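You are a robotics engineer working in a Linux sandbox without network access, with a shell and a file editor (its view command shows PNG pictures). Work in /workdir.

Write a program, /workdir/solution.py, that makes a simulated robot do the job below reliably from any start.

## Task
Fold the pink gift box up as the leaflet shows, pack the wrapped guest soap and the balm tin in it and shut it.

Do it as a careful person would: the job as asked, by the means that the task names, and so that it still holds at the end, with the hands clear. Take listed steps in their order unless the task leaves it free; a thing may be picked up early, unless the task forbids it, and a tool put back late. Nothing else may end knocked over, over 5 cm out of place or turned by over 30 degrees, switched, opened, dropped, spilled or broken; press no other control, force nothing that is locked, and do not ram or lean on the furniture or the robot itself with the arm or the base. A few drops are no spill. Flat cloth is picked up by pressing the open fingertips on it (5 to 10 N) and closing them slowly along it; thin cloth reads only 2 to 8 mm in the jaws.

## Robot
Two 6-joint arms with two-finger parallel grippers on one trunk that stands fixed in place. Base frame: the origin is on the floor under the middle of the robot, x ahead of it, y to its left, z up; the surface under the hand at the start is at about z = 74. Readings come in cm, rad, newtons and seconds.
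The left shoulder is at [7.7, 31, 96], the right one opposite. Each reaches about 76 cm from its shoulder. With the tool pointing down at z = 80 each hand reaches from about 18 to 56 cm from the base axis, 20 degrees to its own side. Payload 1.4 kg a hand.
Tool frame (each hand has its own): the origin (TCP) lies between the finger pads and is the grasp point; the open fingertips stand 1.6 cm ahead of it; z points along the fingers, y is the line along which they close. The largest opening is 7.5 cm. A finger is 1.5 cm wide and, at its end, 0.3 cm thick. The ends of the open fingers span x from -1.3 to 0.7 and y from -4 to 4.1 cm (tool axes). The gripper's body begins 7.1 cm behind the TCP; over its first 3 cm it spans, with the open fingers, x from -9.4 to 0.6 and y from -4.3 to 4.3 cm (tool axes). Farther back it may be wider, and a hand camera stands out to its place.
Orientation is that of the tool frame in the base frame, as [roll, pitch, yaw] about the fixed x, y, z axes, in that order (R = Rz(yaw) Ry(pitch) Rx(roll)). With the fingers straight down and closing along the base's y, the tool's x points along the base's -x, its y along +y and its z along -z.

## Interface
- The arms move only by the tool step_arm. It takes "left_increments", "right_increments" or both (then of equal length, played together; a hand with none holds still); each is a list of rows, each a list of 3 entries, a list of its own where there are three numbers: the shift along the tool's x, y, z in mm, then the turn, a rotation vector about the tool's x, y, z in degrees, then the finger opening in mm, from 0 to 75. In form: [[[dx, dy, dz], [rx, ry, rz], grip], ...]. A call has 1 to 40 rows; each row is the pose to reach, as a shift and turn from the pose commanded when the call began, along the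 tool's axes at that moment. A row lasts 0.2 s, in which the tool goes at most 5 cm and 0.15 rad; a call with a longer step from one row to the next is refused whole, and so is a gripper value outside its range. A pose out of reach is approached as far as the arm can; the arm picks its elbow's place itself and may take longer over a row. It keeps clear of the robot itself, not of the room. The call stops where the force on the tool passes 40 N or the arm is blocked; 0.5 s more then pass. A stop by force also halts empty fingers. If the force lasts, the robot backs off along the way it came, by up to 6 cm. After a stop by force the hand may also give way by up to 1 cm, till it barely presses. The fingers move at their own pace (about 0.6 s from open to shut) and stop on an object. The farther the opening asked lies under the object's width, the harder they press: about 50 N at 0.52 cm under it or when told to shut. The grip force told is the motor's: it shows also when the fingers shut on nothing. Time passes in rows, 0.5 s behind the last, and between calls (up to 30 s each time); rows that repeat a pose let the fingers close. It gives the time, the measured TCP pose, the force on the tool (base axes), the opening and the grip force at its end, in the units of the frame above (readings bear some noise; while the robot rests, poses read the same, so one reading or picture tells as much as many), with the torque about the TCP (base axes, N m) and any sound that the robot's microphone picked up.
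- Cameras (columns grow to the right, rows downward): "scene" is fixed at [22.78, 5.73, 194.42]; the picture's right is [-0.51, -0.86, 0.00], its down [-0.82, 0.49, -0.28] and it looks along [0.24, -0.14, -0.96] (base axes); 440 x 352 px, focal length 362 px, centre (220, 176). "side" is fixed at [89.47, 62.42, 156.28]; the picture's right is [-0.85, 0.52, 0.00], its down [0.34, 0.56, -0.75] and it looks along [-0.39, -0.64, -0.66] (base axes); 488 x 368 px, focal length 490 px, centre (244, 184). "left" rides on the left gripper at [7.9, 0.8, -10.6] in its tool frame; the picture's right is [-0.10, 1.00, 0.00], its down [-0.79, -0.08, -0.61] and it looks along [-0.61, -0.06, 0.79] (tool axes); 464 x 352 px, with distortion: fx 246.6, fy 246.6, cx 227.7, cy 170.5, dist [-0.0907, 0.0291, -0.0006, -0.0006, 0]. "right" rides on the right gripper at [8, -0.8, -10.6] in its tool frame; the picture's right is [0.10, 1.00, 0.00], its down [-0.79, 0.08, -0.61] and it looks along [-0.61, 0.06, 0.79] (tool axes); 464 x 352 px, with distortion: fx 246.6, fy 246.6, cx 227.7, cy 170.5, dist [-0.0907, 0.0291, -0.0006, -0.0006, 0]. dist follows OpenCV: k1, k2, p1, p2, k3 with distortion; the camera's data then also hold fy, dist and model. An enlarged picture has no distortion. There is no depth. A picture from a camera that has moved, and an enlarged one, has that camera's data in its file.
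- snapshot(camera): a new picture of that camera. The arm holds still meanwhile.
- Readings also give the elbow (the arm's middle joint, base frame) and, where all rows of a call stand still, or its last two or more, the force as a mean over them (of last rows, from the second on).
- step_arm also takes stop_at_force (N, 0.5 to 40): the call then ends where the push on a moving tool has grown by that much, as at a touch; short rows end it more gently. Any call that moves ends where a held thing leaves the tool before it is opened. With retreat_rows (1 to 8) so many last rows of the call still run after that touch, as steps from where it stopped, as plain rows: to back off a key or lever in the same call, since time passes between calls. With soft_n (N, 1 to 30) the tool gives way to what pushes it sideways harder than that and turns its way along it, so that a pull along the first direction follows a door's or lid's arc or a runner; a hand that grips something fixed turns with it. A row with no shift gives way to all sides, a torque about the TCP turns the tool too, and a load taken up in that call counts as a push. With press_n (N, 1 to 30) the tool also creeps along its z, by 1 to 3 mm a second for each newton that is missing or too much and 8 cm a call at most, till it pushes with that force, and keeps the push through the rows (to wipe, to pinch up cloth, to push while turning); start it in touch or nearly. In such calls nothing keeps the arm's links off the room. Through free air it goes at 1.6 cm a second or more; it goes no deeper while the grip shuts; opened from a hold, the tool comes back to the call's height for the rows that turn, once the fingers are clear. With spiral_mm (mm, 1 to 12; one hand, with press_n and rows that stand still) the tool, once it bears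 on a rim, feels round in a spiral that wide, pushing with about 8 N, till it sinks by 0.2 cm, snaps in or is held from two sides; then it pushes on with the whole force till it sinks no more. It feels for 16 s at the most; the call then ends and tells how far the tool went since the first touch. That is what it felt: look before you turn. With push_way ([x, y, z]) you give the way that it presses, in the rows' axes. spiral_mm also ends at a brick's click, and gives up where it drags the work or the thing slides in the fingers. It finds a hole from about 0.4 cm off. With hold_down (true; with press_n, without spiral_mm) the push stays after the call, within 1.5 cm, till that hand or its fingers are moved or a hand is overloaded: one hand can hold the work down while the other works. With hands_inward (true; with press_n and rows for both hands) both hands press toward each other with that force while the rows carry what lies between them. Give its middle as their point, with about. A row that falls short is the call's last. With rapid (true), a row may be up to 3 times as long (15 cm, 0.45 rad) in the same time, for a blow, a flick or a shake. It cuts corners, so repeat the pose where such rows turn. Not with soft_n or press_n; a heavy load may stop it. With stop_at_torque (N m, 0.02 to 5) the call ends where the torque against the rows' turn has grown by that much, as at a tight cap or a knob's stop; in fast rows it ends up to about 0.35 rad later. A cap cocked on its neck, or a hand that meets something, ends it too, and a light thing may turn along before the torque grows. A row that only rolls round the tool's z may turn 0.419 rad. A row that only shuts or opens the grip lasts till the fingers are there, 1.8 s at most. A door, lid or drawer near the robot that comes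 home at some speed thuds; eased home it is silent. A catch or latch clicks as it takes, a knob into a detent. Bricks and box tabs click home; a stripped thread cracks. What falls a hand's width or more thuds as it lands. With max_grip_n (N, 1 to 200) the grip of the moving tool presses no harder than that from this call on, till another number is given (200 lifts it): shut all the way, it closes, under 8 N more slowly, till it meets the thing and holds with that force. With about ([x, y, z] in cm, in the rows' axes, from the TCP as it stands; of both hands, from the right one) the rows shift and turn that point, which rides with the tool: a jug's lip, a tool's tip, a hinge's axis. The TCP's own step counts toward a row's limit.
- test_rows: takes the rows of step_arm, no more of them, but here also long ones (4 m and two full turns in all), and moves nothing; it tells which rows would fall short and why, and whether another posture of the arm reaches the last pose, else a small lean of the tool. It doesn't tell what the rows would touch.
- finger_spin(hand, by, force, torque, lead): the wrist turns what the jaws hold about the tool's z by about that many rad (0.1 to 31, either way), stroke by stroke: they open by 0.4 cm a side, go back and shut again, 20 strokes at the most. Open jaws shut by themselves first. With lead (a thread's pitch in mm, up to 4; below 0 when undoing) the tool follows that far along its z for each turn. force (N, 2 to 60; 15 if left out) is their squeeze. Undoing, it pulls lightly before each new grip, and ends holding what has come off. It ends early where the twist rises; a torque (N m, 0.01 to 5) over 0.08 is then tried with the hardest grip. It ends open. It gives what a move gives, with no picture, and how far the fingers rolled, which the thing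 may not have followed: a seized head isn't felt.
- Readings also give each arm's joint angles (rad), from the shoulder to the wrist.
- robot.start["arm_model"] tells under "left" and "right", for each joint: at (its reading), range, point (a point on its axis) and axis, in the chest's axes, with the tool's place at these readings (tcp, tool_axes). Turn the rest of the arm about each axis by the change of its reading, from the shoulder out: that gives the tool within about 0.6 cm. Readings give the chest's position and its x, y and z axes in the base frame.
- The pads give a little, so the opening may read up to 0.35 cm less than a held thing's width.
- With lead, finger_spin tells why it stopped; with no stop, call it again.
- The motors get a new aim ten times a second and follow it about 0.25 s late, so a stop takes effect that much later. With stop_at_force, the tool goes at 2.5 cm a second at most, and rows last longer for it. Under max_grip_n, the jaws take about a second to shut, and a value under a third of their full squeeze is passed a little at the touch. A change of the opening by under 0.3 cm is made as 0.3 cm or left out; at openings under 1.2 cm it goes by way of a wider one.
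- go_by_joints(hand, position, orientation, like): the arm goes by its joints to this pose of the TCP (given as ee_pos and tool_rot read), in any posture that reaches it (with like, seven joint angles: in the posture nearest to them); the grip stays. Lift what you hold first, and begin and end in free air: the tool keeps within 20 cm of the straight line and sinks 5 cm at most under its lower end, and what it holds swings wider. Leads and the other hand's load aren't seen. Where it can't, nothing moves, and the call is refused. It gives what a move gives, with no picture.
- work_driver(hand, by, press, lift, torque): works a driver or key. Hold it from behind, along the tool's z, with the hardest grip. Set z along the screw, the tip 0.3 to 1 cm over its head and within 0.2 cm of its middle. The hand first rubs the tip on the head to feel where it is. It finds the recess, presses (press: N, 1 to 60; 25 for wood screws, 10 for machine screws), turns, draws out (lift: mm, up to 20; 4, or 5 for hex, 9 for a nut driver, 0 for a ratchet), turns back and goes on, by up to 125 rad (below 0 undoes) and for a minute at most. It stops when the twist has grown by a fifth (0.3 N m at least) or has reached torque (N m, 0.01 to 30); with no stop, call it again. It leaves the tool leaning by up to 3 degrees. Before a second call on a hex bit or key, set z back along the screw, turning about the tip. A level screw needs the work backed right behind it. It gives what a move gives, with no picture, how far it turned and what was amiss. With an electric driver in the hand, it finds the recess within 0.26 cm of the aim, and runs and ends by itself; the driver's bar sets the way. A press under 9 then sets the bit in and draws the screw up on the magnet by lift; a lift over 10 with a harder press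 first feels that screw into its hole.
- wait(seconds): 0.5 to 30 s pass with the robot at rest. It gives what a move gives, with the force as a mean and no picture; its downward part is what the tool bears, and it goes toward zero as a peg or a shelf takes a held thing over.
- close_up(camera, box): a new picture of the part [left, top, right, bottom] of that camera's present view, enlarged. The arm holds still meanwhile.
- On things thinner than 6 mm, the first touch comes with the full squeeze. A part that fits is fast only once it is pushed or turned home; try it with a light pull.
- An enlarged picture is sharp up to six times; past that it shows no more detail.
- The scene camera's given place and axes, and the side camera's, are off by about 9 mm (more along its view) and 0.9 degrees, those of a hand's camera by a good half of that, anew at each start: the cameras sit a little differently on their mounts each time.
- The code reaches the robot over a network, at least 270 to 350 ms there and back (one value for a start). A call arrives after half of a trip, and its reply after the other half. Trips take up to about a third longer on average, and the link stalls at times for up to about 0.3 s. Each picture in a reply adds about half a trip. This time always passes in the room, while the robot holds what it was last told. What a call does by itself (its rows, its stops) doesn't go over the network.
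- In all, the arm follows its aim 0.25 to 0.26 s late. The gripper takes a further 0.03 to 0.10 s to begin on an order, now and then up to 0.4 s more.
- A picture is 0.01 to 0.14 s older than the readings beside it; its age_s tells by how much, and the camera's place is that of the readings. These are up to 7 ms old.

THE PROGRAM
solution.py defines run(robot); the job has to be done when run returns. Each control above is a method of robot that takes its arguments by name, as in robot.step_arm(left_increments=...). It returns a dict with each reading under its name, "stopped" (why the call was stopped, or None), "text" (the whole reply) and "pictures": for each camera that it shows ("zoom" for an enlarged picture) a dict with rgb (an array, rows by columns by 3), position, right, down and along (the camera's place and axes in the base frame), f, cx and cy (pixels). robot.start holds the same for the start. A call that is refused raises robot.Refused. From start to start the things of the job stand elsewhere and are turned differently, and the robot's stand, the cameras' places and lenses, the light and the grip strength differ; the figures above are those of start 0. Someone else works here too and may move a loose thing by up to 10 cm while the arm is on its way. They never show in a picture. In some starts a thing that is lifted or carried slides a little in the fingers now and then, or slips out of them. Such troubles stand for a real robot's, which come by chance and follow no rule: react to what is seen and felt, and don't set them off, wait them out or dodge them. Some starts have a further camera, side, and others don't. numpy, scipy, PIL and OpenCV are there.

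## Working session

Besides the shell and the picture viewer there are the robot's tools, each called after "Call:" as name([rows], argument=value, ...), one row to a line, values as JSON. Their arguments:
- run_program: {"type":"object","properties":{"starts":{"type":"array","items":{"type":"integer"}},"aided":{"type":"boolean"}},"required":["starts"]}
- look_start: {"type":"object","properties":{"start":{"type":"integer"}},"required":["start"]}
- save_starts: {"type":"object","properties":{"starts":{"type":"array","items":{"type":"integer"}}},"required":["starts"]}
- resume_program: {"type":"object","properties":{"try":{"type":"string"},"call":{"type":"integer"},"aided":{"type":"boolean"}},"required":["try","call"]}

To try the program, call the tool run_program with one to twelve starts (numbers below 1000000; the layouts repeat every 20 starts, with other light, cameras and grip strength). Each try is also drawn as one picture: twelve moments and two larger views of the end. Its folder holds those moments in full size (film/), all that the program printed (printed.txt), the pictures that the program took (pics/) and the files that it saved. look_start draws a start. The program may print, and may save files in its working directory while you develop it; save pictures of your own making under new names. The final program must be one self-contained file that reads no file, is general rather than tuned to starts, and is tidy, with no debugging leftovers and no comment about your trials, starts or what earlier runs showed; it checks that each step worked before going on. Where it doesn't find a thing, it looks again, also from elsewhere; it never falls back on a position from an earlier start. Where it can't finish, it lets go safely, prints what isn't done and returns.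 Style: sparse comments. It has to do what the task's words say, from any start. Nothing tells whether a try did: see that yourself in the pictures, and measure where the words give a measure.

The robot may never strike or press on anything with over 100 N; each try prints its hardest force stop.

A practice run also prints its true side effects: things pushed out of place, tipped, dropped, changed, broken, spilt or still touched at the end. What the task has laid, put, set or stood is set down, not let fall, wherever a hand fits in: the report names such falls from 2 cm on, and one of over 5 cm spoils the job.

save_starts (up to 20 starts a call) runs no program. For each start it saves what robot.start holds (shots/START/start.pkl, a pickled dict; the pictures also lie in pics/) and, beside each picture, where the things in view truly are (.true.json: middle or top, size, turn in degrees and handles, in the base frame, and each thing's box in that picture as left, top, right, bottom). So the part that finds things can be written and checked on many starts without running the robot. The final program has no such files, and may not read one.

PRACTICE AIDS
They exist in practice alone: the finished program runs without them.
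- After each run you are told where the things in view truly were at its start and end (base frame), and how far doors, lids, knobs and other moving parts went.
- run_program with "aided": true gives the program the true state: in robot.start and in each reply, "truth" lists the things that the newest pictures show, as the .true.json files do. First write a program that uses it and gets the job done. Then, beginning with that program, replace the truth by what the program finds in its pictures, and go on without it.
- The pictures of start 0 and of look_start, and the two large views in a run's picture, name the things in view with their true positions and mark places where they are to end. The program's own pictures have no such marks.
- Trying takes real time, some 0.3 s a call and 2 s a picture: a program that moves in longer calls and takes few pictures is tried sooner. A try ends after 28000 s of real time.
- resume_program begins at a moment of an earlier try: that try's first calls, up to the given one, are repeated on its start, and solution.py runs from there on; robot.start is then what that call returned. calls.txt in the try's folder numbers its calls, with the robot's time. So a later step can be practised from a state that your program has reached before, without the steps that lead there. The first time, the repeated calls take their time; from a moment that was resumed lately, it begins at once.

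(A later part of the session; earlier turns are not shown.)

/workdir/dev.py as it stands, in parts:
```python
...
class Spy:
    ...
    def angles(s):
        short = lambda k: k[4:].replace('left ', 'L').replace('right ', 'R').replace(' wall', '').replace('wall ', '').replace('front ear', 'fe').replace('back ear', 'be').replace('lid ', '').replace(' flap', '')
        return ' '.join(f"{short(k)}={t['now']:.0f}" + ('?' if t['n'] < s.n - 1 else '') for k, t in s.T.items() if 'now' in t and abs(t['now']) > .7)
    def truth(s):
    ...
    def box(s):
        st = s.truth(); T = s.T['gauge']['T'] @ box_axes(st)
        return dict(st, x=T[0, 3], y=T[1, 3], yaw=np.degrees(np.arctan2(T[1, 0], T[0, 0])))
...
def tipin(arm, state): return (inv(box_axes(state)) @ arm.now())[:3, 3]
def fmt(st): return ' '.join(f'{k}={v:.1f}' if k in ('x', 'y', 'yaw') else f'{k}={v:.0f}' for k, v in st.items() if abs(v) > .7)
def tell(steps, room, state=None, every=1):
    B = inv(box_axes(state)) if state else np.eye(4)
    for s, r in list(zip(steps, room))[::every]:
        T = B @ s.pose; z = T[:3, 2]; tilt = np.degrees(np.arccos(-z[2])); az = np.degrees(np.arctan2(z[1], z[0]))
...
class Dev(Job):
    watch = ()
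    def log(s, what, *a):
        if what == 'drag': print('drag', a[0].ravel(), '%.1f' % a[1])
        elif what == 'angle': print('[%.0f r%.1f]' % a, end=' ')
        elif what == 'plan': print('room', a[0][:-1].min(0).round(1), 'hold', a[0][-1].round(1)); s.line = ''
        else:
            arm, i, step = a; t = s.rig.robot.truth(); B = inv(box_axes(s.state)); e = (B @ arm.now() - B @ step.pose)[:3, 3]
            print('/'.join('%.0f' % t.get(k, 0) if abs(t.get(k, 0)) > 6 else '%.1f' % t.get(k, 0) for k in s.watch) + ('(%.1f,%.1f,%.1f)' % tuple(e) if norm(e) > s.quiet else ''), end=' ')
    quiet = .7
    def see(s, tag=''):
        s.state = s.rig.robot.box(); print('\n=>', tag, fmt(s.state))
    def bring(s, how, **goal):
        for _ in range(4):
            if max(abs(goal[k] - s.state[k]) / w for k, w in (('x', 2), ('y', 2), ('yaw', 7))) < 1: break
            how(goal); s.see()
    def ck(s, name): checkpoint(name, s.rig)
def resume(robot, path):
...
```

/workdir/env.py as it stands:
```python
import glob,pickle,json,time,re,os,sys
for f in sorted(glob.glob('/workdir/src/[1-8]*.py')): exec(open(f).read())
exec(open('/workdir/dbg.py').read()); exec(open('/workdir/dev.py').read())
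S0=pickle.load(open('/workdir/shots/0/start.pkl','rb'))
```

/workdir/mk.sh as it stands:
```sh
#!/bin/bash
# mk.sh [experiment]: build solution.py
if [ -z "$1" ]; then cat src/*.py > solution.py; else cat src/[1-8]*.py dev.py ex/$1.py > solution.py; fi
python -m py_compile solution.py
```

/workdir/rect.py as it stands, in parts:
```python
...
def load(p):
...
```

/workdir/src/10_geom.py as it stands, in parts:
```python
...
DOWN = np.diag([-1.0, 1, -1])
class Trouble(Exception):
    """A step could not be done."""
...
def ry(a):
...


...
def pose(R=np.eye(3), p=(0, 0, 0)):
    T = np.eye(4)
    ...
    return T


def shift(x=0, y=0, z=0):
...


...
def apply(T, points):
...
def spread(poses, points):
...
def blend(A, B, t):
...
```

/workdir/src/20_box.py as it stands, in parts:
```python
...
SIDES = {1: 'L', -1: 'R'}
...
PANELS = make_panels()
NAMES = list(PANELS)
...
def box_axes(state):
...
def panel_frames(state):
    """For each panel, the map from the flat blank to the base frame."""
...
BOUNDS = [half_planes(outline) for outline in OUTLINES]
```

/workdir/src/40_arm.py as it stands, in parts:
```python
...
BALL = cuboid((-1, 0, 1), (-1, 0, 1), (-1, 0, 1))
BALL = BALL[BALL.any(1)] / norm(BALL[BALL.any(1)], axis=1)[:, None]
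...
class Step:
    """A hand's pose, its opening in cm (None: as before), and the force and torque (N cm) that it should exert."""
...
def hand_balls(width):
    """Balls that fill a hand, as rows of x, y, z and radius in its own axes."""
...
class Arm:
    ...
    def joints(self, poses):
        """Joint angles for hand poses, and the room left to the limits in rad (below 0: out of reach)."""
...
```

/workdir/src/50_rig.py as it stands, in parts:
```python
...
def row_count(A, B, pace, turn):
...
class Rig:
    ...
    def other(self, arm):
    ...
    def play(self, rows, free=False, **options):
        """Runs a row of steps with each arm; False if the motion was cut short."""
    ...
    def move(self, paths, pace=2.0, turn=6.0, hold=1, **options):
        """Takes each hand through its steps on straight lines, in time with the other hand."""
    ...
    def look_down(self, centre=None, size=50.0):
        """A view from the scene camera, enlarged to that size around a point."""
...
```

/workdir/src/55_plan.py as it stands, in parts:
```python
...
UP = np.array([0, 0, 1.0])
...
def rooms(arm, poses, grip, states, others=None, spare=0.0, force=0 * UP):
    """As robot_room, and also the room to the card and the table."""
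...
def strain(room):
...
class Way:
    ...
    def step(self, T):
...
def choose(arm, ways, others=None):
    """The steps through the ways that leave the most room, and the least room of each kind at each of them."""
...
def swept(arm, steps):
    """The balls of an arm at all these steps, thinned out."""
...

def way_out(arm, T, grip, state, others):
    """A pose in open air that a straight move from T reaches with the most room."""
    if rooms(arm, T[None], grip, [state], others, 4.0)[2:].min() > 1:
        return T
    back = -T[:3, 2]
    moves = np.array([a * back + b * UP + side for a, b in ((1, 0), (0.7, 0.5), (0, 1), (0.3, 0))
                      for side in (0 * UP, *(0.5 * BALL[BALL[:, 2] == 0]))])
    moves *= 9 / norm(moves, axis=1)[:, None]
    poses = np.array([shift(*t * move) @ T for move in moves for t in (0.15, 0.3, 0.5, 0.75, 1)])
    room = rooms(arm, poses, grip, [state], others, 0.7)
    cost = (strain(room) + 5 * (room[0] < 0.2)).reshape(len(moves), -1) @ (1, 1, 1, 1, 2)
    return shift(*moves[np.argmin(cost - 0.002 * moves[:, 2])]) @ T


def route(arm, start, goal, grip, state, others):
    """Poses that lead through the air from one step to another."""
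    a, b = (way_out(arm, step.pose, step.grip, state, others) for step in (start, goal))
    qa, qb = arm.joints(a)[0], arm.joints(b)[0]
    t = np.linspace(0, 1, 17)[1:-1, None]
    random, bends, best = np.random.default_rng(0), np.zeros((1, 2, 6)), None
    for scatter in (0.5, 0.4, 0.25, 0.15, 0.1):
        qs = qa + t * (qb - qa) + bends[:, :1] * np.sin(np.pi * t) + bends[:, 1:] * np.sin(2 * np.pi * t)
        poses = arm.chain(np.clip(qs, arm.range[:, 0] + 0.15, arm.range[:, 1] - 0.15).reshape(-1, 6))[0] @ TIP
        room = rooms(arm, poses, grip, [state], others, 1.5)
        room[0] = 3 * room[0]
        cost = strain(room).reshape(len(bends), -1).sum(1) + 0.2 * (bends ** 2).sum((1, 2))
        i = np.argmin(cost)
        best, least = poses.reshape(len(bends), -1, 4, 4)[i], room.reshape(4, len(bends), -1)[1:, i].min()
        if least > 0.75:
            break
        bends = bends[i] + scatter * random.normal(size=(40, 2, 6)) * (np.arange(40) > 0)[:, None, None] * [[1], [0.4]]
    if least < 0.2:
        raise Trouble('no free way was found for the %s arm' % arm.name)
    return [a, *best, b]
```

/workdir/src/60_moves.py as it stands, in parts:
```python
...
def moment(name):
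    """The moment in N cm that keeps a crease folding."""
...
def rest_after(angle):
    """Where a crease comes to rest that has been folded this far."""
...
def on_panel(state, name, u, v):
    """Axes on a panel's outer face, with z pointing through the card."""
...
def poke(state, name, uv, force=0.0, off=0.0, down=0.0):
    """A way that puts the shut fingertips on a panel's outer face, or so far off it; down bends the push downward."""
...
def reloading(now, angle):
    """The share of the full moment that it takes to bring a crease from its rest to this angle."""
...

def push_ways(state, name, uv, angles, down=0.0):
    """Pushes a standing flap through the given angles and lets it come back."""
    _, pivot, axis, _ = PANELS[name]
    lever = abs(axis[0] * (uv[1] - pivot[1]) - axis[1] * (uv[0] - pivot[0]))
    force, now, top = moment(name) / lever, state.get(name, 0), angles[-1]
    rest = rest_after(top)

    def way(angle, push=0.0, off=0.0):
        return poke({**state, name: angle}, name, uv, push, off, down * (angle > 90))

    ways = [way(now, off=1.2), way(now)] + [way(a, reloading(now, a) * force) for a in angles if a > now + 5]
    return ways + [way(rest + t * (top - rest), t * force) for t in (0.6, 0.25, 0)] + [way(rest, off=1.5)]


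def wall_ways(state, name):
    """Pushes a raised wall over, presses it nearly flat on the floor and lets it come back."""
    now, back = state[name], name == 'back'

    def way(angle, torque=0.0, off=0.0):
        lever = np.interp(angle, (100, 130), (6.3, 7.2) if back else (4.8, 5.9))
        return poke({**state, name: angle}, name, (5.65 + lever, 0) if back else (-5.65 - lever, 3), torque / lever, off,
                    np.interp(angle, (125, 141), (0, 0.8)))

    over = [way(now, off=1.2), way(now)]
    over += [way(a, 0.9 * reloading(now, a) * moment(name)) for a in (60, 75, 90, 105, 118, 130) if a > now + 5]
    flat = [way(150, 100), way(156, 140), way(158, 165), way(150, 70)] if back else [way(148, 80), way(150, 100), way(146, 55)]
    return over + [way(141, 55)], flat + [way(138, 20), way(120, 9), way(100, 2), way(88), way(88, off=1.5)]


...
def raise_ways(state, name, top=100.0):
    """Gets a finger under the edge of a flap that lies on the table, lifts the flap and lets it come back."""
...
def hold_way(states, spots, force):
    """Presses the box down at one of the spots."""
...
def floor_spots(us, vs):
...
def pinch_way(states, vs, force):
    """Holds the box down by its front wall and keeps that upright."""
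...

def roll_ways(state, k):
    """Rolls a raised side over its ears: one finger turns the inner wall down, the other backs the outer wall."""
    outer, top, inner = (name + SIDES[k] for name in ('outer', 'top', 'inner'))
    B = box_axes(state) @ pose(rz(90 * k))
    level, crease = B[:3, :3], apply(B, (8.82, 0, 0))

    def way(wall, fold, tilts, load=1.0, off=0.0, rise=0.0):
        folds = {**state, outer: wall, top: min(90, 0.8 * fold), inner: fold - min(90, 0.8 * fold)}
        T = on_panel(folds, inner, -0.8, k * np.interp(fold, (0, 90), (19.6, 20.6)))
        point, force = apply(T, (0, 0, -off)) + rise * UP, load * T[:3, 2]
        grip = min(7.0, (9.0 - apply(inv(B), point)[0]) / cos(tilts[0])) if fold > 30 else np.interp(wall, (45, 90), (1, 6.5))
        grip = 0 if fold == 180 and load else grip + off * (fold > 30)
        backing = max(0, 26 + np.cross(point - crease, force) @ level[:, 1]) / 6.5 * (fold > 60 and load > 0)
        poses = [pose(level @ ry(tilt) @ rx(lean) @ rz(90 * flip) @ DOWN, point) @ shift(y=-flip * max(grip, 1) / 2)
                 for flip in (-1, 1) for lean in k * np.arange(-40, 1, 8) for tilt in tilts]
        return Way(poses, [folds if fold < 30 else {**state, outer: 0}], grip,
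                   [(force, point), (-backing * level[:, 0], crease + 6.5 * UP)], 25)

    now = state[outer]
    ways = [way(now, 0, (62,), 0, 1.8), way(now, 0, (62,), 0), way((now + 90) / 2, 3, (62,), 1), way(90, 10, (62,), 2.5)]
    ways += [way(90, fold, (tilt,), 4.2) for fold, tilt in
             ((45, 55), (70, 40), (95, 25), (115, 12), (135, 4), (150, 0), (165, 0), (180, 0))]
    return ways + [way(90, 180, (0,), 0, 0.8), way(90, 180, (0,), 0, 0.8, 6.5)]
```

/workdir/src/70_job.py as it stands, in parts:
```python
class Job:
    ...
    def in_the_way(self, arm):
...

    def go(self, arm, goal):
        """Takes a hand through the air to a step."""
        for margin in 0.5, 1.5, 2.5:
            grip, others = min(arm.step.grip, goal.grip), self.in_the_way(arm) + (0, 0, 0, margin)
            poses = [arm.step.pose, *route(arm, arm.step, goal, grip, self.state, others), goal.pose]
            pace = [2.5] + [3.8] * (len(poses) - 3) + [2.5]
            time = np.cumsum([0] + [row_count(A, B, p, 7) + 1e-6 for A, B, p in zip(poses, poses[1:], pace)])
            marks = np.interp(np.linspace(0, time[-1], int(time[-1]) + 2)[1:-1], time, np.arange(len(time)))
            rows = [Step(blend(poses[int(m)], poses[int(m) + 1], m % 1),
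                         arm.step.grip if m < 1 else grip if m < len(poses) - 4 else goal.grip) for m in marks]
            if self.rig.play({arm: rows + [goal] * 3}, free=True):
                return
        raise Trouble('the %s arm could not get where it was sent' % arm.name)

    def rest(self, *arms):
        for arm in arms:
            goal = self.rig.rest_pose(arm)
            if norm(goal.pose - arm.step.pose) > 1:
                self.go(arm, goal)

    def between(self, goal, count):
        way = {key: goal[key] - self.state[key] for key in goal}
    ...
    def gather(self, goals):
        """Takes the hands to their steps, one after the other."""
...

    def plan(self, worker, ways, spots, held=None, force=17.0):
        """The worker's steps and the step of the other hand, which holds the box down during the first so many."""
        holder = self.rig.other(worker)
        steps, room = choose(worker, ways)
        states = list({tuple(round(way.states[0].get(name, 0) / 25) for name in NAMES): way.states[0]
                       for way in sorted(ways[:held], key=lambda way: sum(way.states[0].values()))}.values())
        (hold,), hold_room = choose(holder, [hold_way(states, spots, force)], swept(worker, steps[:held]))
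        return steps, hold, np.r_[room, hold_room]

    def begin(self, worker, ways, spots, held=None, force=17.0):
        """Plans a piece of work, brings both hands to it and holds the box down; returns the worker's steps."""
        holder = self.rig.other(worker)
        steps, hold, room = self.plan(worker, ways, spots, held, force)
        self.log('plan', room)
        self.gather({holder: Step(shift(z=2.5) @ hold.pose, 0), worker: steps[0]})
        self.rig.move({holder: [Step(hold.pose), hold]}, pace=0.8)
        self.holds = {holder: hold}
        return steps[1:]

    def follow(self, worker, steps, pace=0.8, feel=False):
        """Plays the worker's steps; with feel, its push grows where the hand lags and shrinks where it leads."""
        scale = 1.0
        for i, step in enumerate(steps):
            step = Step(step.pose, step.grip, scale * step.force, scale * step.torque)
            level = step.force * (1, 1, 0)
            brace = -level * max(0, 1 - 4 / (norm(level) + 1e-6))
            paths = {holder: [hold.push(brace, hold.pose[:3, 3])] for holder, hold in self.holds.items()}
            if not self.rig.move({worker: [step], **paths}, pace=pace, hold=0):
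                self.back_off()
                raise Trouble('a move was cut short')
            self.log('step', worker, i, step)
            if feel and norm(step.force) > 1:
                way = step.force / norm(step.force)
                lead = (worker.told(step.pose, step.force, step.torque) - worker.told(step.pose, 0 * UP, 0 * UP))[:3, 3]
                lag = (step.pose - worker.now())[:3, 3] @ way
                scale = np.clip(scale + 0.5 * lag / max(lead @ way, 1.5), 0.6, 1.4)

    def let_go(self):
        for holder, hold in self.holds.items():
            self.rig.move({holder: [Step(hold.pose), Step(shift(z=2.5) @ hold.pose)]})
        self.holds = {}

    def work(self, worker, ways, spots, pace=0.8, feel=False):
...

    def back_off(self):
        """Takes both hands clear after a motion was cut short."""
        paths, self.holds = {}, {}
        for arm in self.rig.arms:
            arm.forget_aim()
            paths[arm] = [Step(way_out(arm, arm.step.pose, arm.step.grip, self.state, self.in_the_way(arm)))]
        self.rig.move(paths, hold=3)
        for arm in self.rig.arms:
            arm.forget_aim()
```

```bash
cd /workdir && python - <<'E'
p='src/55_plan.py'; s=open(p).read()
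a=s.index("def way_out"); b=s.index('def route')
s=s[:a]+'''def crossings(paths, grip, state):
    """Whether the fingers pass through the card anywhere along each of these rows of poses."""
    balls = hand_balls(grip)
    points, crossed = spread(paths, balls[balls[:, 2] > -6, :3]), np.zeros(len(paths), bool)
    for T, (normals, limits) in zip(panel_frames(state), BOUNDS):
        local = (points - T[:3, 3]) @ T[:3, :3]
        a, b = local[:, :-1], local[:, 1:]
        at = np.nonzero(a[..., 2] * b[..., 2] < 0)
        met = a[at] + (b[at] - a[at]) * (a[at][:, 2] / (a[at][:, 2] - b[at][:, 2]))[:, None]
        crossed[at[0][(met[:, :2] @ normals.T - limits).max(1) < 0.4]] = True
    return crossed


def way_out(arm, T, grip, state, others):
    """Poses that lead from T into open air on two straight lines, with the most room."""
    if rooms(arm, T[None], grip, [state], others, 4.0)[2:].min() > 1:
        return [T]
    moves = np.r_[BALL[BALL[:, 2] >= 0], [-T[:3, 2]], 0.6 * BALL[BALL[:, 2] >= 0] - T[:3, 2]]
    moves /= norm(moves, axis=1)[:, None]
    best = [(0.0, [T])]
    for length in 3, 6.5:
        paths = np.array([[shift(*t * length * move) @ way[-1] for t in (0, 0.3, 0.6, 1)] for _, way in best for move in moves])
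        room = rooms(arm, paths[:, 1:].reshape(-1, 4, 4), grip, [state], others, length / 4)
        cost = (strain(room) + 5 * (room[0] < 0.2)).reshape(-1, 3) @ (1, 1, 2) + 20 * crossings(paths, grip, state)
        cost += np.repeat([cost for cost, _ in best], len(moves)) - 0.03 * np.tile(moves @ (UP - T[:3, 2]), len(best))
        best = [(cost[i], best[i // len(moves)][1] + [paths[i, -1]]) for i in np.argsort(cost)[:3]]
    return best[0][1]


'''+s[b:]
s=s.replace('''    a, b = (way_out(arm, step.pose, step.grip, state, others) for step in (start, goal))
    qa, qb = arm.joints(a)[0], arm.joints(b)[0]''','''    leave, arrive = (way_out(arm, step.pose, step.grip, state, others) for step in (start, goal))
    qa, qb = arm.joints(leave[-1])[0], arm.joints(arrive[-1])[0]''')
s=s.replace('''        room[0] = 3 * room[0]
        cost = strain(room).reshape(len(bends), -1).sum(1) + 0.2 * (bends ** 2).sum((1, 2))
        i = np.argmin(cost)
        best, least = poses.reshape(len(bends), -1, 4, 4)[i], room.reshape(4, len(bends), -1)[1:, i].min()
''','''        room, poses = room.reshape(4, len(bends), -1), poses.reshape(len(bends), -1, 4, 4)
        room[0] *= 3
        room[3, crossings(poses, grip, state), 0] = -0.5
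        i = np.argmin(strain(room).sum(1) + 0.2 * (bends ** 2).sum((1, 2)))
        best, least = poses[i], room[1:, i].min()
''')
s=s.replace("    return [a, *best, b]\n","    return leave, list(best), arrive[::-1]\n")
open(p,'w').write(s)
p='src/70_job.py'; s=open(p).read()
a=s.index("    def go(self"); b=s.index('    def rest(')
s=s[:a]+'''    def go(self, arm, goal):
        """Takes a hand through the air to a step."""
        for margin in 0.5, 1.5, 2.5:
            grip, others = min(arm.step.grip, goal.grip), self.in_the_way(arm) + (0, 0, 0, margin)
            leave, across, arrive = route(arm, arm.step, goal, grip, self.state, others)
            rows = paced(leave + across + arrive[:1], [arm.step.grip] * len(leave) + [grip] * (len(across) - 1) + [goal.grip] * 2)
            if self.rig.play({arm: rows + rows[-1:] * 2}, free=True) and self.settle(arm, arrive[1:], goal):
                return
        raise Trouble('the %s arm could not get where it was sent' % arm.name)

    def settle(self, arm, poses, goal):
        for _ in range(3):
            if not poses and norm((arm.now() - goal.pose)[:3, 3]) < 0.3:
                break
            if not self.rig.move({arm: [Step(T, goal.grip) for T in poses or [goal.pose]]}, free=True):
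                return False
            self.log('settle', arm.now() - goal.pose)
            poses = []
        return True

'''+s[b:]
s=s.replace("paths[arm] = [Step(way_out(arm, arm.step.pose, arm.step.grip, self.state, self.in_the_way(arm)))]","paths[arm] = [Step(T) for T in way_out(arm, arm.step.pose, arm.step.grip, self.state, self.in_the_way(arm))]")
s='''def paced(poses, grips):
    """Steps at an even pace along a row of poses."""
    time = np.cumsum([0] + [row_count(A, B, 3.5, 7) + 1e-6 for A, B in zip(poses, poses[1:])])
    marks = np.interp(np.linspace(0, time[-1], int(time[-1]) + 2)[1:], time, np.arange(len(time))) - 1e-9
    return [Step(blend(poses[int(m)], poses[int(m) + 1], m % 1), grips[int(m) + 1]) for m in marks]


'''+s
open(p,'w').write(s)
p='src/60_moves.py'; s=open(p).read()
a=s.index('def push_ways'); b=s.index('def wall_ways')
s=s[:a]+'''def push_ways(state, name, spots, angles):
    """Pushes a standing flap through the given angles and lets it come back; the finger slides between two spots."""
    _, pivot, axis, _ = PANELS[name]
    now, top = state.get(name, 0), angles[-1]
    rest = rest_after(top)

    def way(angle, load=0.0, off=0.0):
        u, v = (np.interp(angle, (0, 75), values) for values in zip(*spots))
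        lever = abs(axis[0] * (v - pivot[1]) - axis[1] * (u - pivot[0]))
        return poke({**state, name: angle}, name, (u, v), load * moment(name) / lever, off)

    ways = [way(now, off=1.2), way(now)] + [way(a, reloading(now, a)) for a in angles if a > now + 5]
    return ways + [way(rest + t * (top - rest), t) for t in (0.6, 0.25, 0)] + [way(rest, off=1.5)]


def ear_ways(state, name):
    j, k = -1 if 'front' in name else 1, 1 if name[-1] == 'L' else -1
    return push_ways(state, name, [(8.4 * j, 12.3 * k), (7.5 * j, 12.3 * k)], (0, 25, 50, 75, 100, 120, 140, 160))


'''+s[b:]
open(p,'w').write(s)
p='dev.py'; s=open(p).read()
s=s.replace("        elif what == 'angle'","        elif what == 'settle':\n            if s.loud: print('<%.1f %.1f %.1f>' % tuple(a[0][:3, 3]), end='')\n        elif what == 'angle'").replace("    quiet = .7","    quiet = .7; loud = False")
s=s.replace("if what == 'drag': print('drag', a[0].ravel(), '%.1f' % a[1])","if what == 'drag': print('drag%.1f' % a[1], end=' ')")
s=s.replace("s.state = s.rig.robot.box(); print('\\n=>', tag, fmt(s.state))","old = s.state; s.state = s.rig.robot.box(); print('\\n=>', tag, ' '.join(f'{k}={v:.1f}' if k in ('x', 'y', 'yaw') else f'{k}={v:.0f}' for k, v in s.state.items() if abs(v - old.get(k, 0)) > (.3 if k in 'xy' else 1.5)))")
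open(p,'w').write(s)
E
sed -i 's/ways=push_ways.*/ways=ear_ways(st,"back earR")/; /^a=way_out/,$d' t22.py; cat >> t22.py <<'E'
t=time.time(); a=way_out(R,steps[0].pose,0,st,swept(L,[hold])); print(time.time()-t); tell([Step(x) for x in a],rooms(R,np.array(a),0,[st],None,.7).T,st)
E
python t22.py | tail -5
cat > ex/e26.py <<'E'
def run(robot):
    robot,rig,job=resume(robot,'052_start4/ck_ears.pkl'); L,R=rig.arms; job.quiet=1.0; job.loud=True
    job.watch=('back earR','back')
    job.work(R,ear_ways(job.state,'back earR'),floor_spots((-2,0),(2,5)),feel=True); job.see(); job.ck('ears')
    k,w=1,L
    job.watch=('outerL',)
    job.work(w,raise_ways(job.state,'outerL',100),floor_spots((-2,0),(-2*k,-5*k))); job.see(); job.ck('s1')
    print(fmt(job.state))
E
./mk.sh e26
```

```text
  p  2.4  -9.8  3.2 az   56 tilt 48 spin  108 [2. 2. 2. 2.]
0.08724570274353027
  p  9.1 -11.7  1.9 az   92 tilt 48 spin  126 [0.6 2.  2.  0.3]
  p 10.7  -9.9  3.7 az   92 tilt 48 spin  126 [0.3 2.  2.  1.3]
  p  7.6 -12.4  8.8 az   92 tilt 48 spin  126 [0.2 2.  2.  0.8]
```

Call:
resume_program(try="052_start4", call=245, aided=true)

```text
start 4: the program ran to its end; ended at 732 s after 56 calls; force stops 0; side effects: none; picture: runs/053_start4/film.png
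truly, at the start (base frame, cm): pink gift box middle [32.2, -17.3, 74.1], turned -93.0 degrees; wrapped guest soap middle [43.8, 26.1, 75.4], turned -95.0 degrees; pink gift box inside top [32.6, -17.4, 74.3], turned -93.0 degrees; balm tin middle [43.0, 16.8, 75.3], turned -95.0 degrees; pink gift box back wall middle [41.2, -17.8, 74.1], turned to -0.0 degrees (shut 90.0, open 0.0); pink gift box left inner wall middle [33.1, 2.3, 74.1], turned to 0.0 degrees (shut 90.0, open 0.0); pink gift box left wall top middle [32.9, -1.4, 74.1], turned to 0.0 degrees (shut 90.0, open 0.0); pink gift box left back ear middle [41.6, -6.8, 74.1], turned to 0.0 degrees (shut 90.0, open 0.0); pink gift box left outer wall middle [32.7, -5.1, 74.1], turned to -0.0 degrees (shut 90.0, open 0.0); pink gift box front wall middle [23.1, -16.9, 74.1], turned to -0.0 degrees (shut 90.0, open 0.0); pink gift box right back ear middle [40.5, -28.8, 74.1], turned to 0.0 degrees (shut 90.0, open 0.0); pink gift box right outer wall middle [31.6, -29.6, 74.1], turned to -0.0 degrees (shut 90.0, open 0.0); pink gift box lid middle [50.1, -18.2, 74.1], turned to -0.0 degrees (shut 90.0, open 0.0); pink gift box left front ear middle [23.8, -5.9, 74.1], turned to -0.0 degrees (shut 90.0, open 0.0); pink gift box left lid wing middle [50.6, -8.0, 74.1], turned to 0.0 degrees (shut 90.0, open 0.0); bamboo tray middle [43.4, 22.0, 74.6], turned -95.0 degrees
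truly, at the end (base frame, cm): pink gift box middle [38.7, -20.9, 74.1], turned -89.0 degrees; wrapped guest soap middle [43.8, 26.1, 75.4], turned -95.0 degrees; pink gift box inside top [39.1, -20.9, 74.3], turned -89.0 degrees; balm tin middle [43.0, 16.8, 75.3], turned -95.0 degrees; pink gift box right front ear middle [34.8, -29.9, 78.0], turned to 81.9 degrees (shut 90.0, open 0.0); pink gift box left inner wall middle [38.4, -4.7, 82.0], turned to 1.4 degrees (shut 90.0, open 0.0); pink gift box front wall middle [32.2, -21.1, 77.4], turned to 74.6 degrees (shut 90.0, open 0.0); pink gift box right back ear middle [43.7, -29.9, 78.1], turned to 77.7 degrees (shut 90.0, open 0.0); pink gift box right outer wall middle [39.0, -33.2, 74.2], turned to 0.0 degrees (shut 90.0, open 0.0); pink gift box left wall top middle [38.4, -7.1, 79.3], turned to 1.3 degrees (shut 90.0, open 0.0); pink gift box back wall middle [45.8, -20.8, 77.3], turned to 65.1 degrees (shut 90.0, open 0.0); pink gift box right wall top middle [39.1, -36.9, 74.2], turned to 0.1 degrees (shut 90.0, open 0.0); pink gift box left outer wall middle [38.5, -9.7, 76.6], turned to 45.6 degrees (shut 90.0, open 0.0); pink gift box left front ear middle [34.5, -12.3, 78.0], turned to 84.6 degrees (shut 90.0, open 0.0); pink gift box left lid wing middle [49.1, -10.5, 85.4], turned to 0.1 degrees (shut 90.0, open 0.0); pink gift box left back ear middle [43.3, -12.0, 78.2], turned to 82.5 degrees (shut 90.0, open 0.0)
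truly, parts that move: pink gift box back wall turns from 90 (shut) to 0 (open) degrees: -0 at the start, -0 to 88.6 on the way, 65.1 at the end; pink gift box left inner wall turns from 90 (shut) to 0 (open) degrees: 0 at the start, 0 to 10.5 on the way, 1.4 at the end; pink gift box left wall top turns from 90 (shut) to 0 (open) degrees: 0 at the start, -0.1 to 12.1 on the way, 1.3 at the end; pink gift box left back ear turns from 90 (shut) to 0 (open) degrees: 0 at the start, -16.8 to 159.8 on the way, 82.5 at the end; pink gift box left outer wall turns from 90 (shut) to 0 (open) degrees: -0 at the start, -0 to 94.6 on the way, 45.6 at the end; pink gift box front wall turns from 90 (shut) to 0 (open) degrees: -0 at the start, -0 to 145.6 on the way, 74.6 at the end; pink gift box right back ear turns from 90 (shut) to 0 (open) degrees: 0 at the start, -17.5 to 150.3 on the way, 77.7 at the end; pink gift box right outer wall turns from 90 (shut) to 0 (open) degrees: -0 at the start, -0 to 0.2 on the way, 0 at the end
room [0.5 3.9 2.  0.3] hold [1.1 3.3 1.4 1. ]
<0.1 -0.4 0.6><-0.1 0.0 -0.1><-0.1 0.2 -0.6><-0.2 0.1 -0.2>-9/76 3.9/84 27/82 48/79 70/86 94/86 114/78 134/71 150/60 130/61 110/63 94/64 78/65 
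=>  x=39.3 y=-20.4 back=65 back earR=78
## checkpoint ears call 266 t=661
room [2.1 3.6 2.  0.6] hold [2.7 3.2 1.6 1.4]
<0.2 0.2 -0.2><-0.0 0.0 -0.2><0.2 0.0 0.5><0.1 0.0 0.1><0.1 -0.1 0.2>0.0 0.0 0.0 0.0 0.3 0.6 0.6 0.6 0.6 0.6 0.6 0.6 0.6 0.9 1.5 1.7 7 15 36 57 79 95 74 46 46 
=>  outerL=46
## checkpoint s1 call 301 t=732
x=39.3 y=-20.4 yaw=1.9 back=65 innerL=1 topL=1 back earL=82 outerL=46 front=75 back earR=78 lid=3 front earL=85 front earR=82 wingR=1 tuck=1
```

```bash
cd /workdir && python - <<'E'
p='src/60_moves.py'; s=open(p).read()
s=s.replace('''def roll_ways(state, k):''','''def upright_ways(state, k):
    """Stands the back wall up by a push on the wing."""
    now = state['back']
    angles = [(now, 1.5), *((a, 0) for a in np.linspace(now, 99, 4)), (93, 0), (87, 0), (87, 1.5)]
    return [poke({**state, 'back': a}, 'wing' + SIDES[k], (18.0, 10.0 * k), 0, off) for a, off in angles]


def roll_ways(state, k):''')
open(p,'w').write(s)
p='src/70_job.py'; s=open(p).read()
a=s.index("    def plan(self"); b=s.index('    def follow(')
s=s[:a]+'''    def plan(self, worker, ways, spots, held=None, force=17.0):
        """The worker's steps and the step of the other hand, which holds the box down during the first so many."""
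        holder = self.rig.other(worker)
        steps, room = choose(worker, ways)
        states = list({tuple(round(way.states[0].get(name, 0) / 25) for name in NAMES): way.states[0]
                       for way in sorted(ways[:held], key=lambda way: sum(way.states[0].values()))}.values())
        hold = hold_way(states, spots, force) if np.ndim(spots) == 2 else pinch_way(states, spots, force)
        (hold,), hold_room = choose(holder, [hold], swept(worker, steps[:held]))
        return steps, hold, np.r_[room, hold_room]

    def begin(self, worker, ways, spots, held=None, force=17.0):
        """Plans a piece of work, brings both hands to it and holds the box down; returns the worker's steps."""
        holder = self.rig.other(worker)
        steps, hold, room = self.plan(worker, ways, spots, held, force)
        self.log('plan', room)
        if np.ndim(spots) == 2:
            path = [Step(shift(z=2.5) @ hold.pose, 0), Step(hold.pose), hold]
            self.leave = path[1::-1]
        else:
            T = on_panel(self.state, 'front', 0, 0) @ inv(on_panel({**self.state, 'front': 92}, 'front', 0, 0)) @ hold.pose
            path = [Step(T @ shift(z=-4), 2.5), Step(T), *[Step(T, 0)] * 4, Step(hold.pose), hold]
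            self.leave = [Step(hold.pose), *[Step(hold.pose, 2)] * 3, Step(hold.pose @ shift(z=-4))]
        self.gather({holder: path[0], worker: steps[0]})
        self.rig.move({holder: path[1:]}, pace=0.8)
        self.holds = {holder: hold}
        return steps[1:]

'''+s[b:]
s=s.replace('''        for holder, hold in self.holds.items():
            self.rig.move({holder: [Step(hold.pose), Step(shift(z=2.5) @ hold.pose)]})
''','''        for holder in self.holds:
            self.rig.move({holder: self.leave})
''')
s=s.replace('''    def back_off(self):''','''    def roll_side(self, worker, k):
        """Stands the walls up and rolls a raised side over their ears."""
        upright = {**self.state, 'front': 90, 'back': 90}
        first, second = upright_ways({**self.state, 'front': 90}, k), roll_ways(upright, k)
        second[0].turn = 180
        steps = self.begin(worker, first + second, -k * np.array([2, 4, 6]), force=14)
        self.follow(worker, steps[:len(first) - 1], 0.6)
        self.state = upright
        self.go(worker, steps[len(first) - 1])
        self.follow(worker, steps[len(first):], 0.6)
        self.let_go()

    def back_off(self):''')
open(p,'w').write(s)
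E
cat > t22.py <<'E'
exec(open('t15.py').read().split("if __name__")[0])
st={'x':39.3,'y':-20.4,'yaw':1.9,'back':65,'back earL':82,'front':75,'back earR':78,'lid':3,'front earL':84,'front earR':82,'tuck':1,'outerL':46}
k=1; up={**st,'front':90,'back':90}
first, second = upright_ways({**st, 'front': 90}, k), roll_ways(up, k); second[0].turn=180
job=Job(rig,st); steps,hold,room=job.plan(L,first+second,-k*np.array([2,4,6]),None,14); tell(steps+[hold],room,st); print([round(s.grip,1) for s in steps])
E
python t22.py
cat > ex/e26.py <<'E'
def run(robot):
    robot,rig,job=resume(robot,'053_start4/ck_s1.pkl'); L,R=rig.arms; job.quiet=1.0
    job.watch=('outerL','topL','innerL','back','front')
    job.roll_side(L,1); job.see(); job.ck('s2'); print(fmt(job.state)); job.rest(L,R); rig.look_down(np.array([39,-20,78.]),36)
E
./mk.sh e26
```

```text
  p 12.4  10.0 10.7 az  -92 tilt 60 spin -144 [1.5 2.  2.  0.9]
  p 11.0  10.0 11.3 az -107 tilt 72 spin -159 [0.5 2.  2.  0.2]
  p  8.7  10.0 12.1 az -107 tilt 72 spin -141 [0.9 2.  2.  0.8]
  p  6.3  10.0 12.5 az -107 tilt 72 spin -123 [1.3 2.  2.  1.3]
  p  3.9  10.0 12.4 az -107 tilt 72 spin -123 [1.4 2.  2.  1. ]
  p  5.2  10.0 12.5 az -107 tilt 72 spin -105 [1.4 2.  2.  1.3]
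  p  6.5  10.0 12.5 az -107 tilt 72 spin -105 [1.3 2.  2.  1.7]
  p  8.0  10.0 12.5 az  -92 tilt 60 spin  -90 [2. 2. 2. 2.]
  p -0.8  18.0  6.1 az  -90 tilt 62 spin  -90 [2. 2. 2. 2.]
  p -0.8  16.7  7.3 az  -90 tilt 62 spin  -90 [2.  2.  2.  0.4]
  p -0.8  13.7  8.5 az  -90 tilt 62 spin  -90 [2. 2. 2. 2.]
  p -0.8   9.8  8.1 az  -72 tilt 63 spin  -82 [2. 2. 2. 2.]
  p -0.8   7.4  8.0 az  -61 tilt 58 spin  -74 [2.  1.8 2.  1.9]
  p -0.8   6.7  7.0 az  -55 tilt 46 spin  -64 [2.  1.8 2.  1.4]
  p -0.8   6.4  5.7 az  -34 tilt 40 spin  -41 [2.  1.4 2.  2. ]
  p -0.8   6.6  4.8 az  -18 tilt 34 spin  -22 [2.  1.5 2.  1.9]
  p -0.8   7.0  3.9 az   -6 tilt 32 spin   -8 [2.  1.6 2.  1.1]
  p -0.8   7.4  3.3 az   -0 tilt 40 spin   -0 [2.  1.4 2.  0.6]
  p -0.8   7.9  2.9 az   -0 tilt 40 spin   -0 [2.  1.5 2.  0.6]
  p -0.8   8.5  2.7 az   -0 tilt 16 spin   -0 [ 0.6  2.   2.  -0.7]
  p -0.8   8.5  2.7 az   -0 tilt 32 spin   -0 [2.  1.8 2.  1.5]
  p -0.8   8.5  9.2 az   -0 tilt 32 spin   -0 [1.6 1.8 2.  1.9]
  p -5.5  -6.0  4.4 az   93 tilt 30 spin -176 [1.4 2.  2.  2. ]
[0, 0, 0, 0, 0, 0, 0, 0, np.float64(1.1), np.float64(1.1), np.float64(3.8), np.float64(6.5), np.float64(5.5), np.float64(5.9), np.float64(5.7), np.float64(4.9), np.float64(4.0), np.float64(3.1), np.float64(2.1), 0, np.float64(2.6), np.float64(2.6)]
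```

Call:
resume_program(try="053_start4", call=301, aided=true)

```text
start 4: the program ran to its end; ended at 808 s after 34 calls; force stops 0; side effects: none; picture: runs/054_start4/film.png
truly, at the start (base frame, cm): pink gift box middle [32.2, -17.3, 74.1], turned -93.0 degrees; wrapped guest soap middle [43.8, 26.1, 75.4], turned -95.0 degrees; pink gift box inside top [32.6, -17.4, 74.3], turned -93.0 degrees; balm tin middle [43.0, 16.8, 75.3], turned -95.0 degrees; pink gift box back wall middle [41.2, -17.8, 74.1], turned to -0.0 degrees (shut 90.0, open 0.0); pink gift box left inner wall middle [33.1, 2.3, 74.1], turned to 0.0 degrees (shut 90.0, open 0.0); pink gift box left wall top middle [32.9, -1.4, 74.1], turned to 0.0 degrees (shut 90.0, open 0.0); pink gift box left back ear middle [41.6, -6.8, 74.1], turned to 0.0 degrees (shut 90.0, open 0.0); pink gift box left outer wall middle [32.7, -5.1, 74.1], turned to -0.0 degrees (shut 90.0, open 0.0); pink gift box front wall middle [23.1, -16.9, 74.1], turned to -0.0 degrees (shut 90.0, open 0.0); pink gift box right back ear middle [40.5, -28.8, 74.1], turned to 0.0 degrees (shut 90.0, open 0.0); pink gift box right outer wall middle [31.6, -29.6, 74.1], turned to -0.0 degrees (shut 90.0, open 0.0); pink gift box lid middle [50.1, -18.2, 74.1], turned to -0.0 degrees (shut 90.0, open 0.0); pink gift box left front ear middle [23.8, -5.9, 74.1], turned to -0.0 degrees (shut 90.0, open 0.0); pink gift box left lid wing middle [50.6, -8.0, 74.1], turned to 0.0 degrees (shut 90.0, open 0.0); bamboo tray middle [43.4, 22.0, 74.6], turned -95.0 degrees
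truly, at the end (base frame, cm): pink gift box middle [39.5, -21.6, 74.1], turned -89.0 degrees; wrapped guest soap middle [43.8, 26.1, 75.4], turned -95.0 degrees; pink gift box inside top [39.9, -21.6, 74.3], turned -89.0 degrees; balm tin middle [43.0, 16.8, 75.3], turned -95.0 degrees; pink gift box right lid wing middle [45.7, -31.7, 86.4], turned to 1.0 degrees (shut 90.0, open 0.0); pink gift box right inner wall middle [39.8, -41.3, 74.2], turned to 0.1 degrees (shut 90.0, open 0.0); pink gift box right wall top middle [39.7, -37.6, 74.2], turned to 0.3 degrees (shut 90.0, open 0.0); pink gift box right front ear middle [36.5, -30.6, 77.4], turned to 80.5 degrees (shut 90.0, open 0.0); pink gift box right outer wall middle [39.7, -33.8, 74.2], turned to 0.1 degrees (shut 90.0, open 0.0); pink gift box right back ear middle [43.0, -30.6, 77.6], turned to 77.1 degrees (shut 90.0, open 0.0); pink gift box tuck flap middle [45.6, -21.5, 94.9], turned to 0.8 degrees (shut 90.0, open 0.0); pink gift box lid middle [45.6, -21.5, 86.4], turned to 3.3 degrees (shut 90.0, open 0.0); pink gift box front wall middle [33.9, -21.7, 77.5], turned to 91.2 degrees (shut 90.0, open 0.0); bamboo tray middle [43.4, 22.0, 74.6], turned -95.0 degrees; pink gift box back wall middle [45.4, -21.5, 77.6], turned to 86.2 degrees (shut 90.0, open 0.0); pink gift box left wall top middle [39.3, -13.1, 81.1], turned to 69.5 degrees (shut 90.0, open 0.0)
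truly, parts that move: pink gift box back wall turns from 90 (shut) to 0 (open) degrees: -0 at the start, -0 to 92.2 on the way, 86.2 at the end; pink gift box left inner wall turns from 90 (shut) to 0 (open) degrees: 0 at the start, 0 to 110.1 on the way, 108.7 at the end; pink gift box left wall top turns from 90 (shut) to 0 (open) degrees: 0 at the start, 0 to 99.6 on the way, 69.5 at the end; pink gift box left back ear turns from 90 (shut) to 0 (open) degrees: 0 at the start, 0 to 100.4 on the way, 89.5 at the end; pink gift box left outer wall turns from 90 (shut) to 0 (open) degrees: -0 at the start, -0 to 94.6 on the way, 89.8 at the end; pink gift box front wall turns from 90 (shut) to 0 (open) degrees: -0 at the start, -0 to 92.3 on the way, 91.2 at the end; pink gift box right back ear turns from 90 (shut) to 0 (open) degrees: 0 at the start, -17.2 to 150.3 on the way, 77.1 at the end; pink gift box right outer wall turns from 90 (shut) to 0 (open) degrees: -0 at the start, -0 to 2.1 on the way, 0.1 at the end
room [ 0.5  1.3  2.  -0.7] hold [1.3 3.9 1.4 2.6]
43/0.9/1.0/77/88 43/0.9/1.0/86/88 42/0.9/1.0/92/90 42/0.9/1.0/92/92(1.1,0.5,0.3) 42/0.9/1.0/92/92(0.7,0.4,0.7) 42/0.9/1.0/92/90 42/0.9/1.0/89/88 43/0.9/1.0/89/88 68/1.1/1.0/87/88 90/8/6/87/88 90/46/12/87/89(-0.1,0.3,-1.1) 90/76/11/87/89(-0.1,0.9,-1.3) 90/99/13/87/89(-0.3,0.7,-1.2) 90/100/21/87/89 90/100/37/87/89 90/100/51/87/89 90/98/63/87/88 90/70/110/86/87 90/70/109/86/88 90/70/109/86/88 
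=>  x=40.1 y=-21.1 back=86 innerL=109 topL=70 back earL=90 outerL=90 front earL=90
## checkpoint s2 call 331 t=796
x=40.1 y=-21.1 yaw=1.7 back=86 innerL=109 topL=70 back earL=90 outerL=90 front=91 back earR=77 lid=3 front earL=90 wingL=1 front earR=80 wingR=1 tuck=1
```

```bash
cd /workdir; python - <<'E'
import pickle,re
c=pickle.load(open('runs/054_start4/ck_s2.pkl','rb'))
h=c['rig']['heard']; print(len(h)); print([h[m.start()-80:m.end()+60] for m in re.finditer('click|sound|hear',h)][-5:])
print(h[-1500:])
print(sorted(c['T'].keys()))
E
ls runs/054_start4/pics
```

```text
266803
[]
r_force: 0.1
left_joint angles: [1.009, 0.923, 0.0, 1.056, 0.871, 2.023, 0.916]
left_elbow: [18.32, 10.48, 111.9]
right_ee_pos: [34.76, -25.61, 80.98]
right_tool_rot: [-3.138, -0.546, 1.613]
right_wrist_force: [0.1, 0.6, 20.8]
right_wrist_torque: [-0.81, -0.16, -0.02]
right_width: 0.25
right_gripper_force: 58.2
right_joint angles: [-0.265, 0.515, 0.0, 2.14, 0.672, 1.054, 1.213]
right_elbow: [20.49, -33.91, 119.02]
left joints allow a turn about the tool's z of: [2.967, -1.047]
right joints allow a turn about the tool's z of: [0.698, -3.491]
chest position: [-0.02, 0.01, 96.0]
chest axes: [[1.0, 0.0, 0.0003], [0.0, 1.0, -0.0002], [-0.0003, 0.0002, 1.0]]
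stops so far: 1, the hardest at 40 Nclock: 796.4
left_ee_pos: [37.34, -12.12, 84.23]
left_tool_rot: [3.115, 0.534, 3.11]
left_wrist_force: [-0.4, -1.1, -0.6]
left_wrist_torque: [0.01, -0.03, 0.0]
left_width: 2.64
left_gripper_force: 0.0
left_joint angles: [1.009, 0.923, 0.0, 1.051, 0.873, 2.023, 0.918]
left_elbow: [18.32, 10.48, 111.9]
right_ee_pos: [33.46, -27.02, 83.36]
right_tool_rot: [-3.054, -0.558, 1.564]
right_wrist_force: [0.5, 0.8, -0.8]
right_wrist_torque: [0.05, -0.04, -0.05]
right_width: 2.05
right_gripper_force: 0.1
right_joint angles: [-0.319, 0.475, 0.0, 2.093, 0.857, 1.075, 1.161]
right_elbow: [19.3, -34.41, 119.5]
right joints allow a turn about the tool's z of: [0.873, -3.316]
chest position: [0.0, -0.01, 96.0]
chest axes: [[1.0, 0.0, 0.0], [0.0, 1.0, 0.0], [0.0, 0.0, 1.0]]
stops so far: 1, the hardest at 40 N
['balm tin', 'bamboo tray', 'box', 'box back wall', 'box front wall', 'box inside', 'box left back ear', 'box left front ear', 'box left inner wall', 'box left lid wing', 'box left outer wall', 'box left wall top', 'box lid', 'box right back ear', 'box right front ear', 'box right inner wall', 'box right lid wing', 'box right outer wall', 'box right wall top', 'box tuck flap', 'gauge', 'wrapped guest soap']
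394_zoom.json
394_zoom.png
```

View /workdir/runs/054_start4/pics/394_zoom.png

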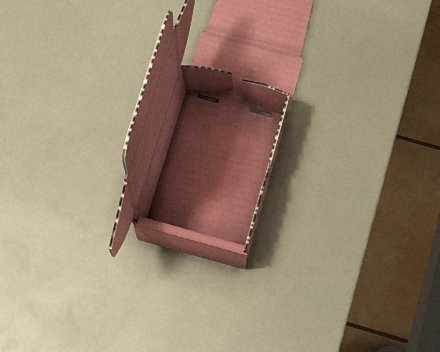

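```bash
cd /workdir && cat > ex/e27.py <<'E'
def run(robot):
    robot,rig,job=resume(robot,'054_start4/ck_s2.pkl'); L,R=rig.arms
    def rep(tag):
        t=robot.truth(); print(tag,' '.join('%.1f'%t[k] for k in ('outerL','topL','innerL','back','front')),'w%.2f f%.0f'%(L.width,robot.last['left_gripper_force']),tipin(L,job.state))
    job.rest(R)
    B=box_axes(job.state)
    T=B@pose(ry(-25)@DOWN,(0,8.47,2.7))
    job.go(L,Step(shift(z=6.5)@T,2.6)); rig.move({L:[Step(T)]},pace=1); rep('in')
    rig.move({L:[Step(T,0)]},hold=8,max_grip_n=8); rep('pinch 8')
    rig.move({L:[Step(T,0,(0,0,-6))]},hold=3); rep('down')
    rig.move({L:[Step(T,0)]},hold=8,max_grip_n=16); rep('pinch 16')
    rig.move({L:[Step(T,2.6)]},hold=4,max_grip_n=200); rep('open')
    rig.move({L:[Step(shift(z=6.5)@T)]}); rig.move({L:[Step(shift(z=6.5)@T,0)]},hold=3)
    T=B@pose(ry(-10)@DOWN,(0,8.4,7.3))
    rig.move({L:[Step(shift(z=1)@T),Step(T)]},pace=.7)
    for f in (8,16,26):
        rig.move({L:[Step(T,0,(0,0,-f))]},hold=2); rep('press %d'%f)
    rig.move({L:[Step(T),Step(shift(z=3)@T)]}); rep('off'); job.ck('s3')
    job.state=robot.box(); job.rest(L); rig.look_down(apply(B,(0,-20,0)),20)
E
./mk.sh e27
```

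```text
(no output)
```

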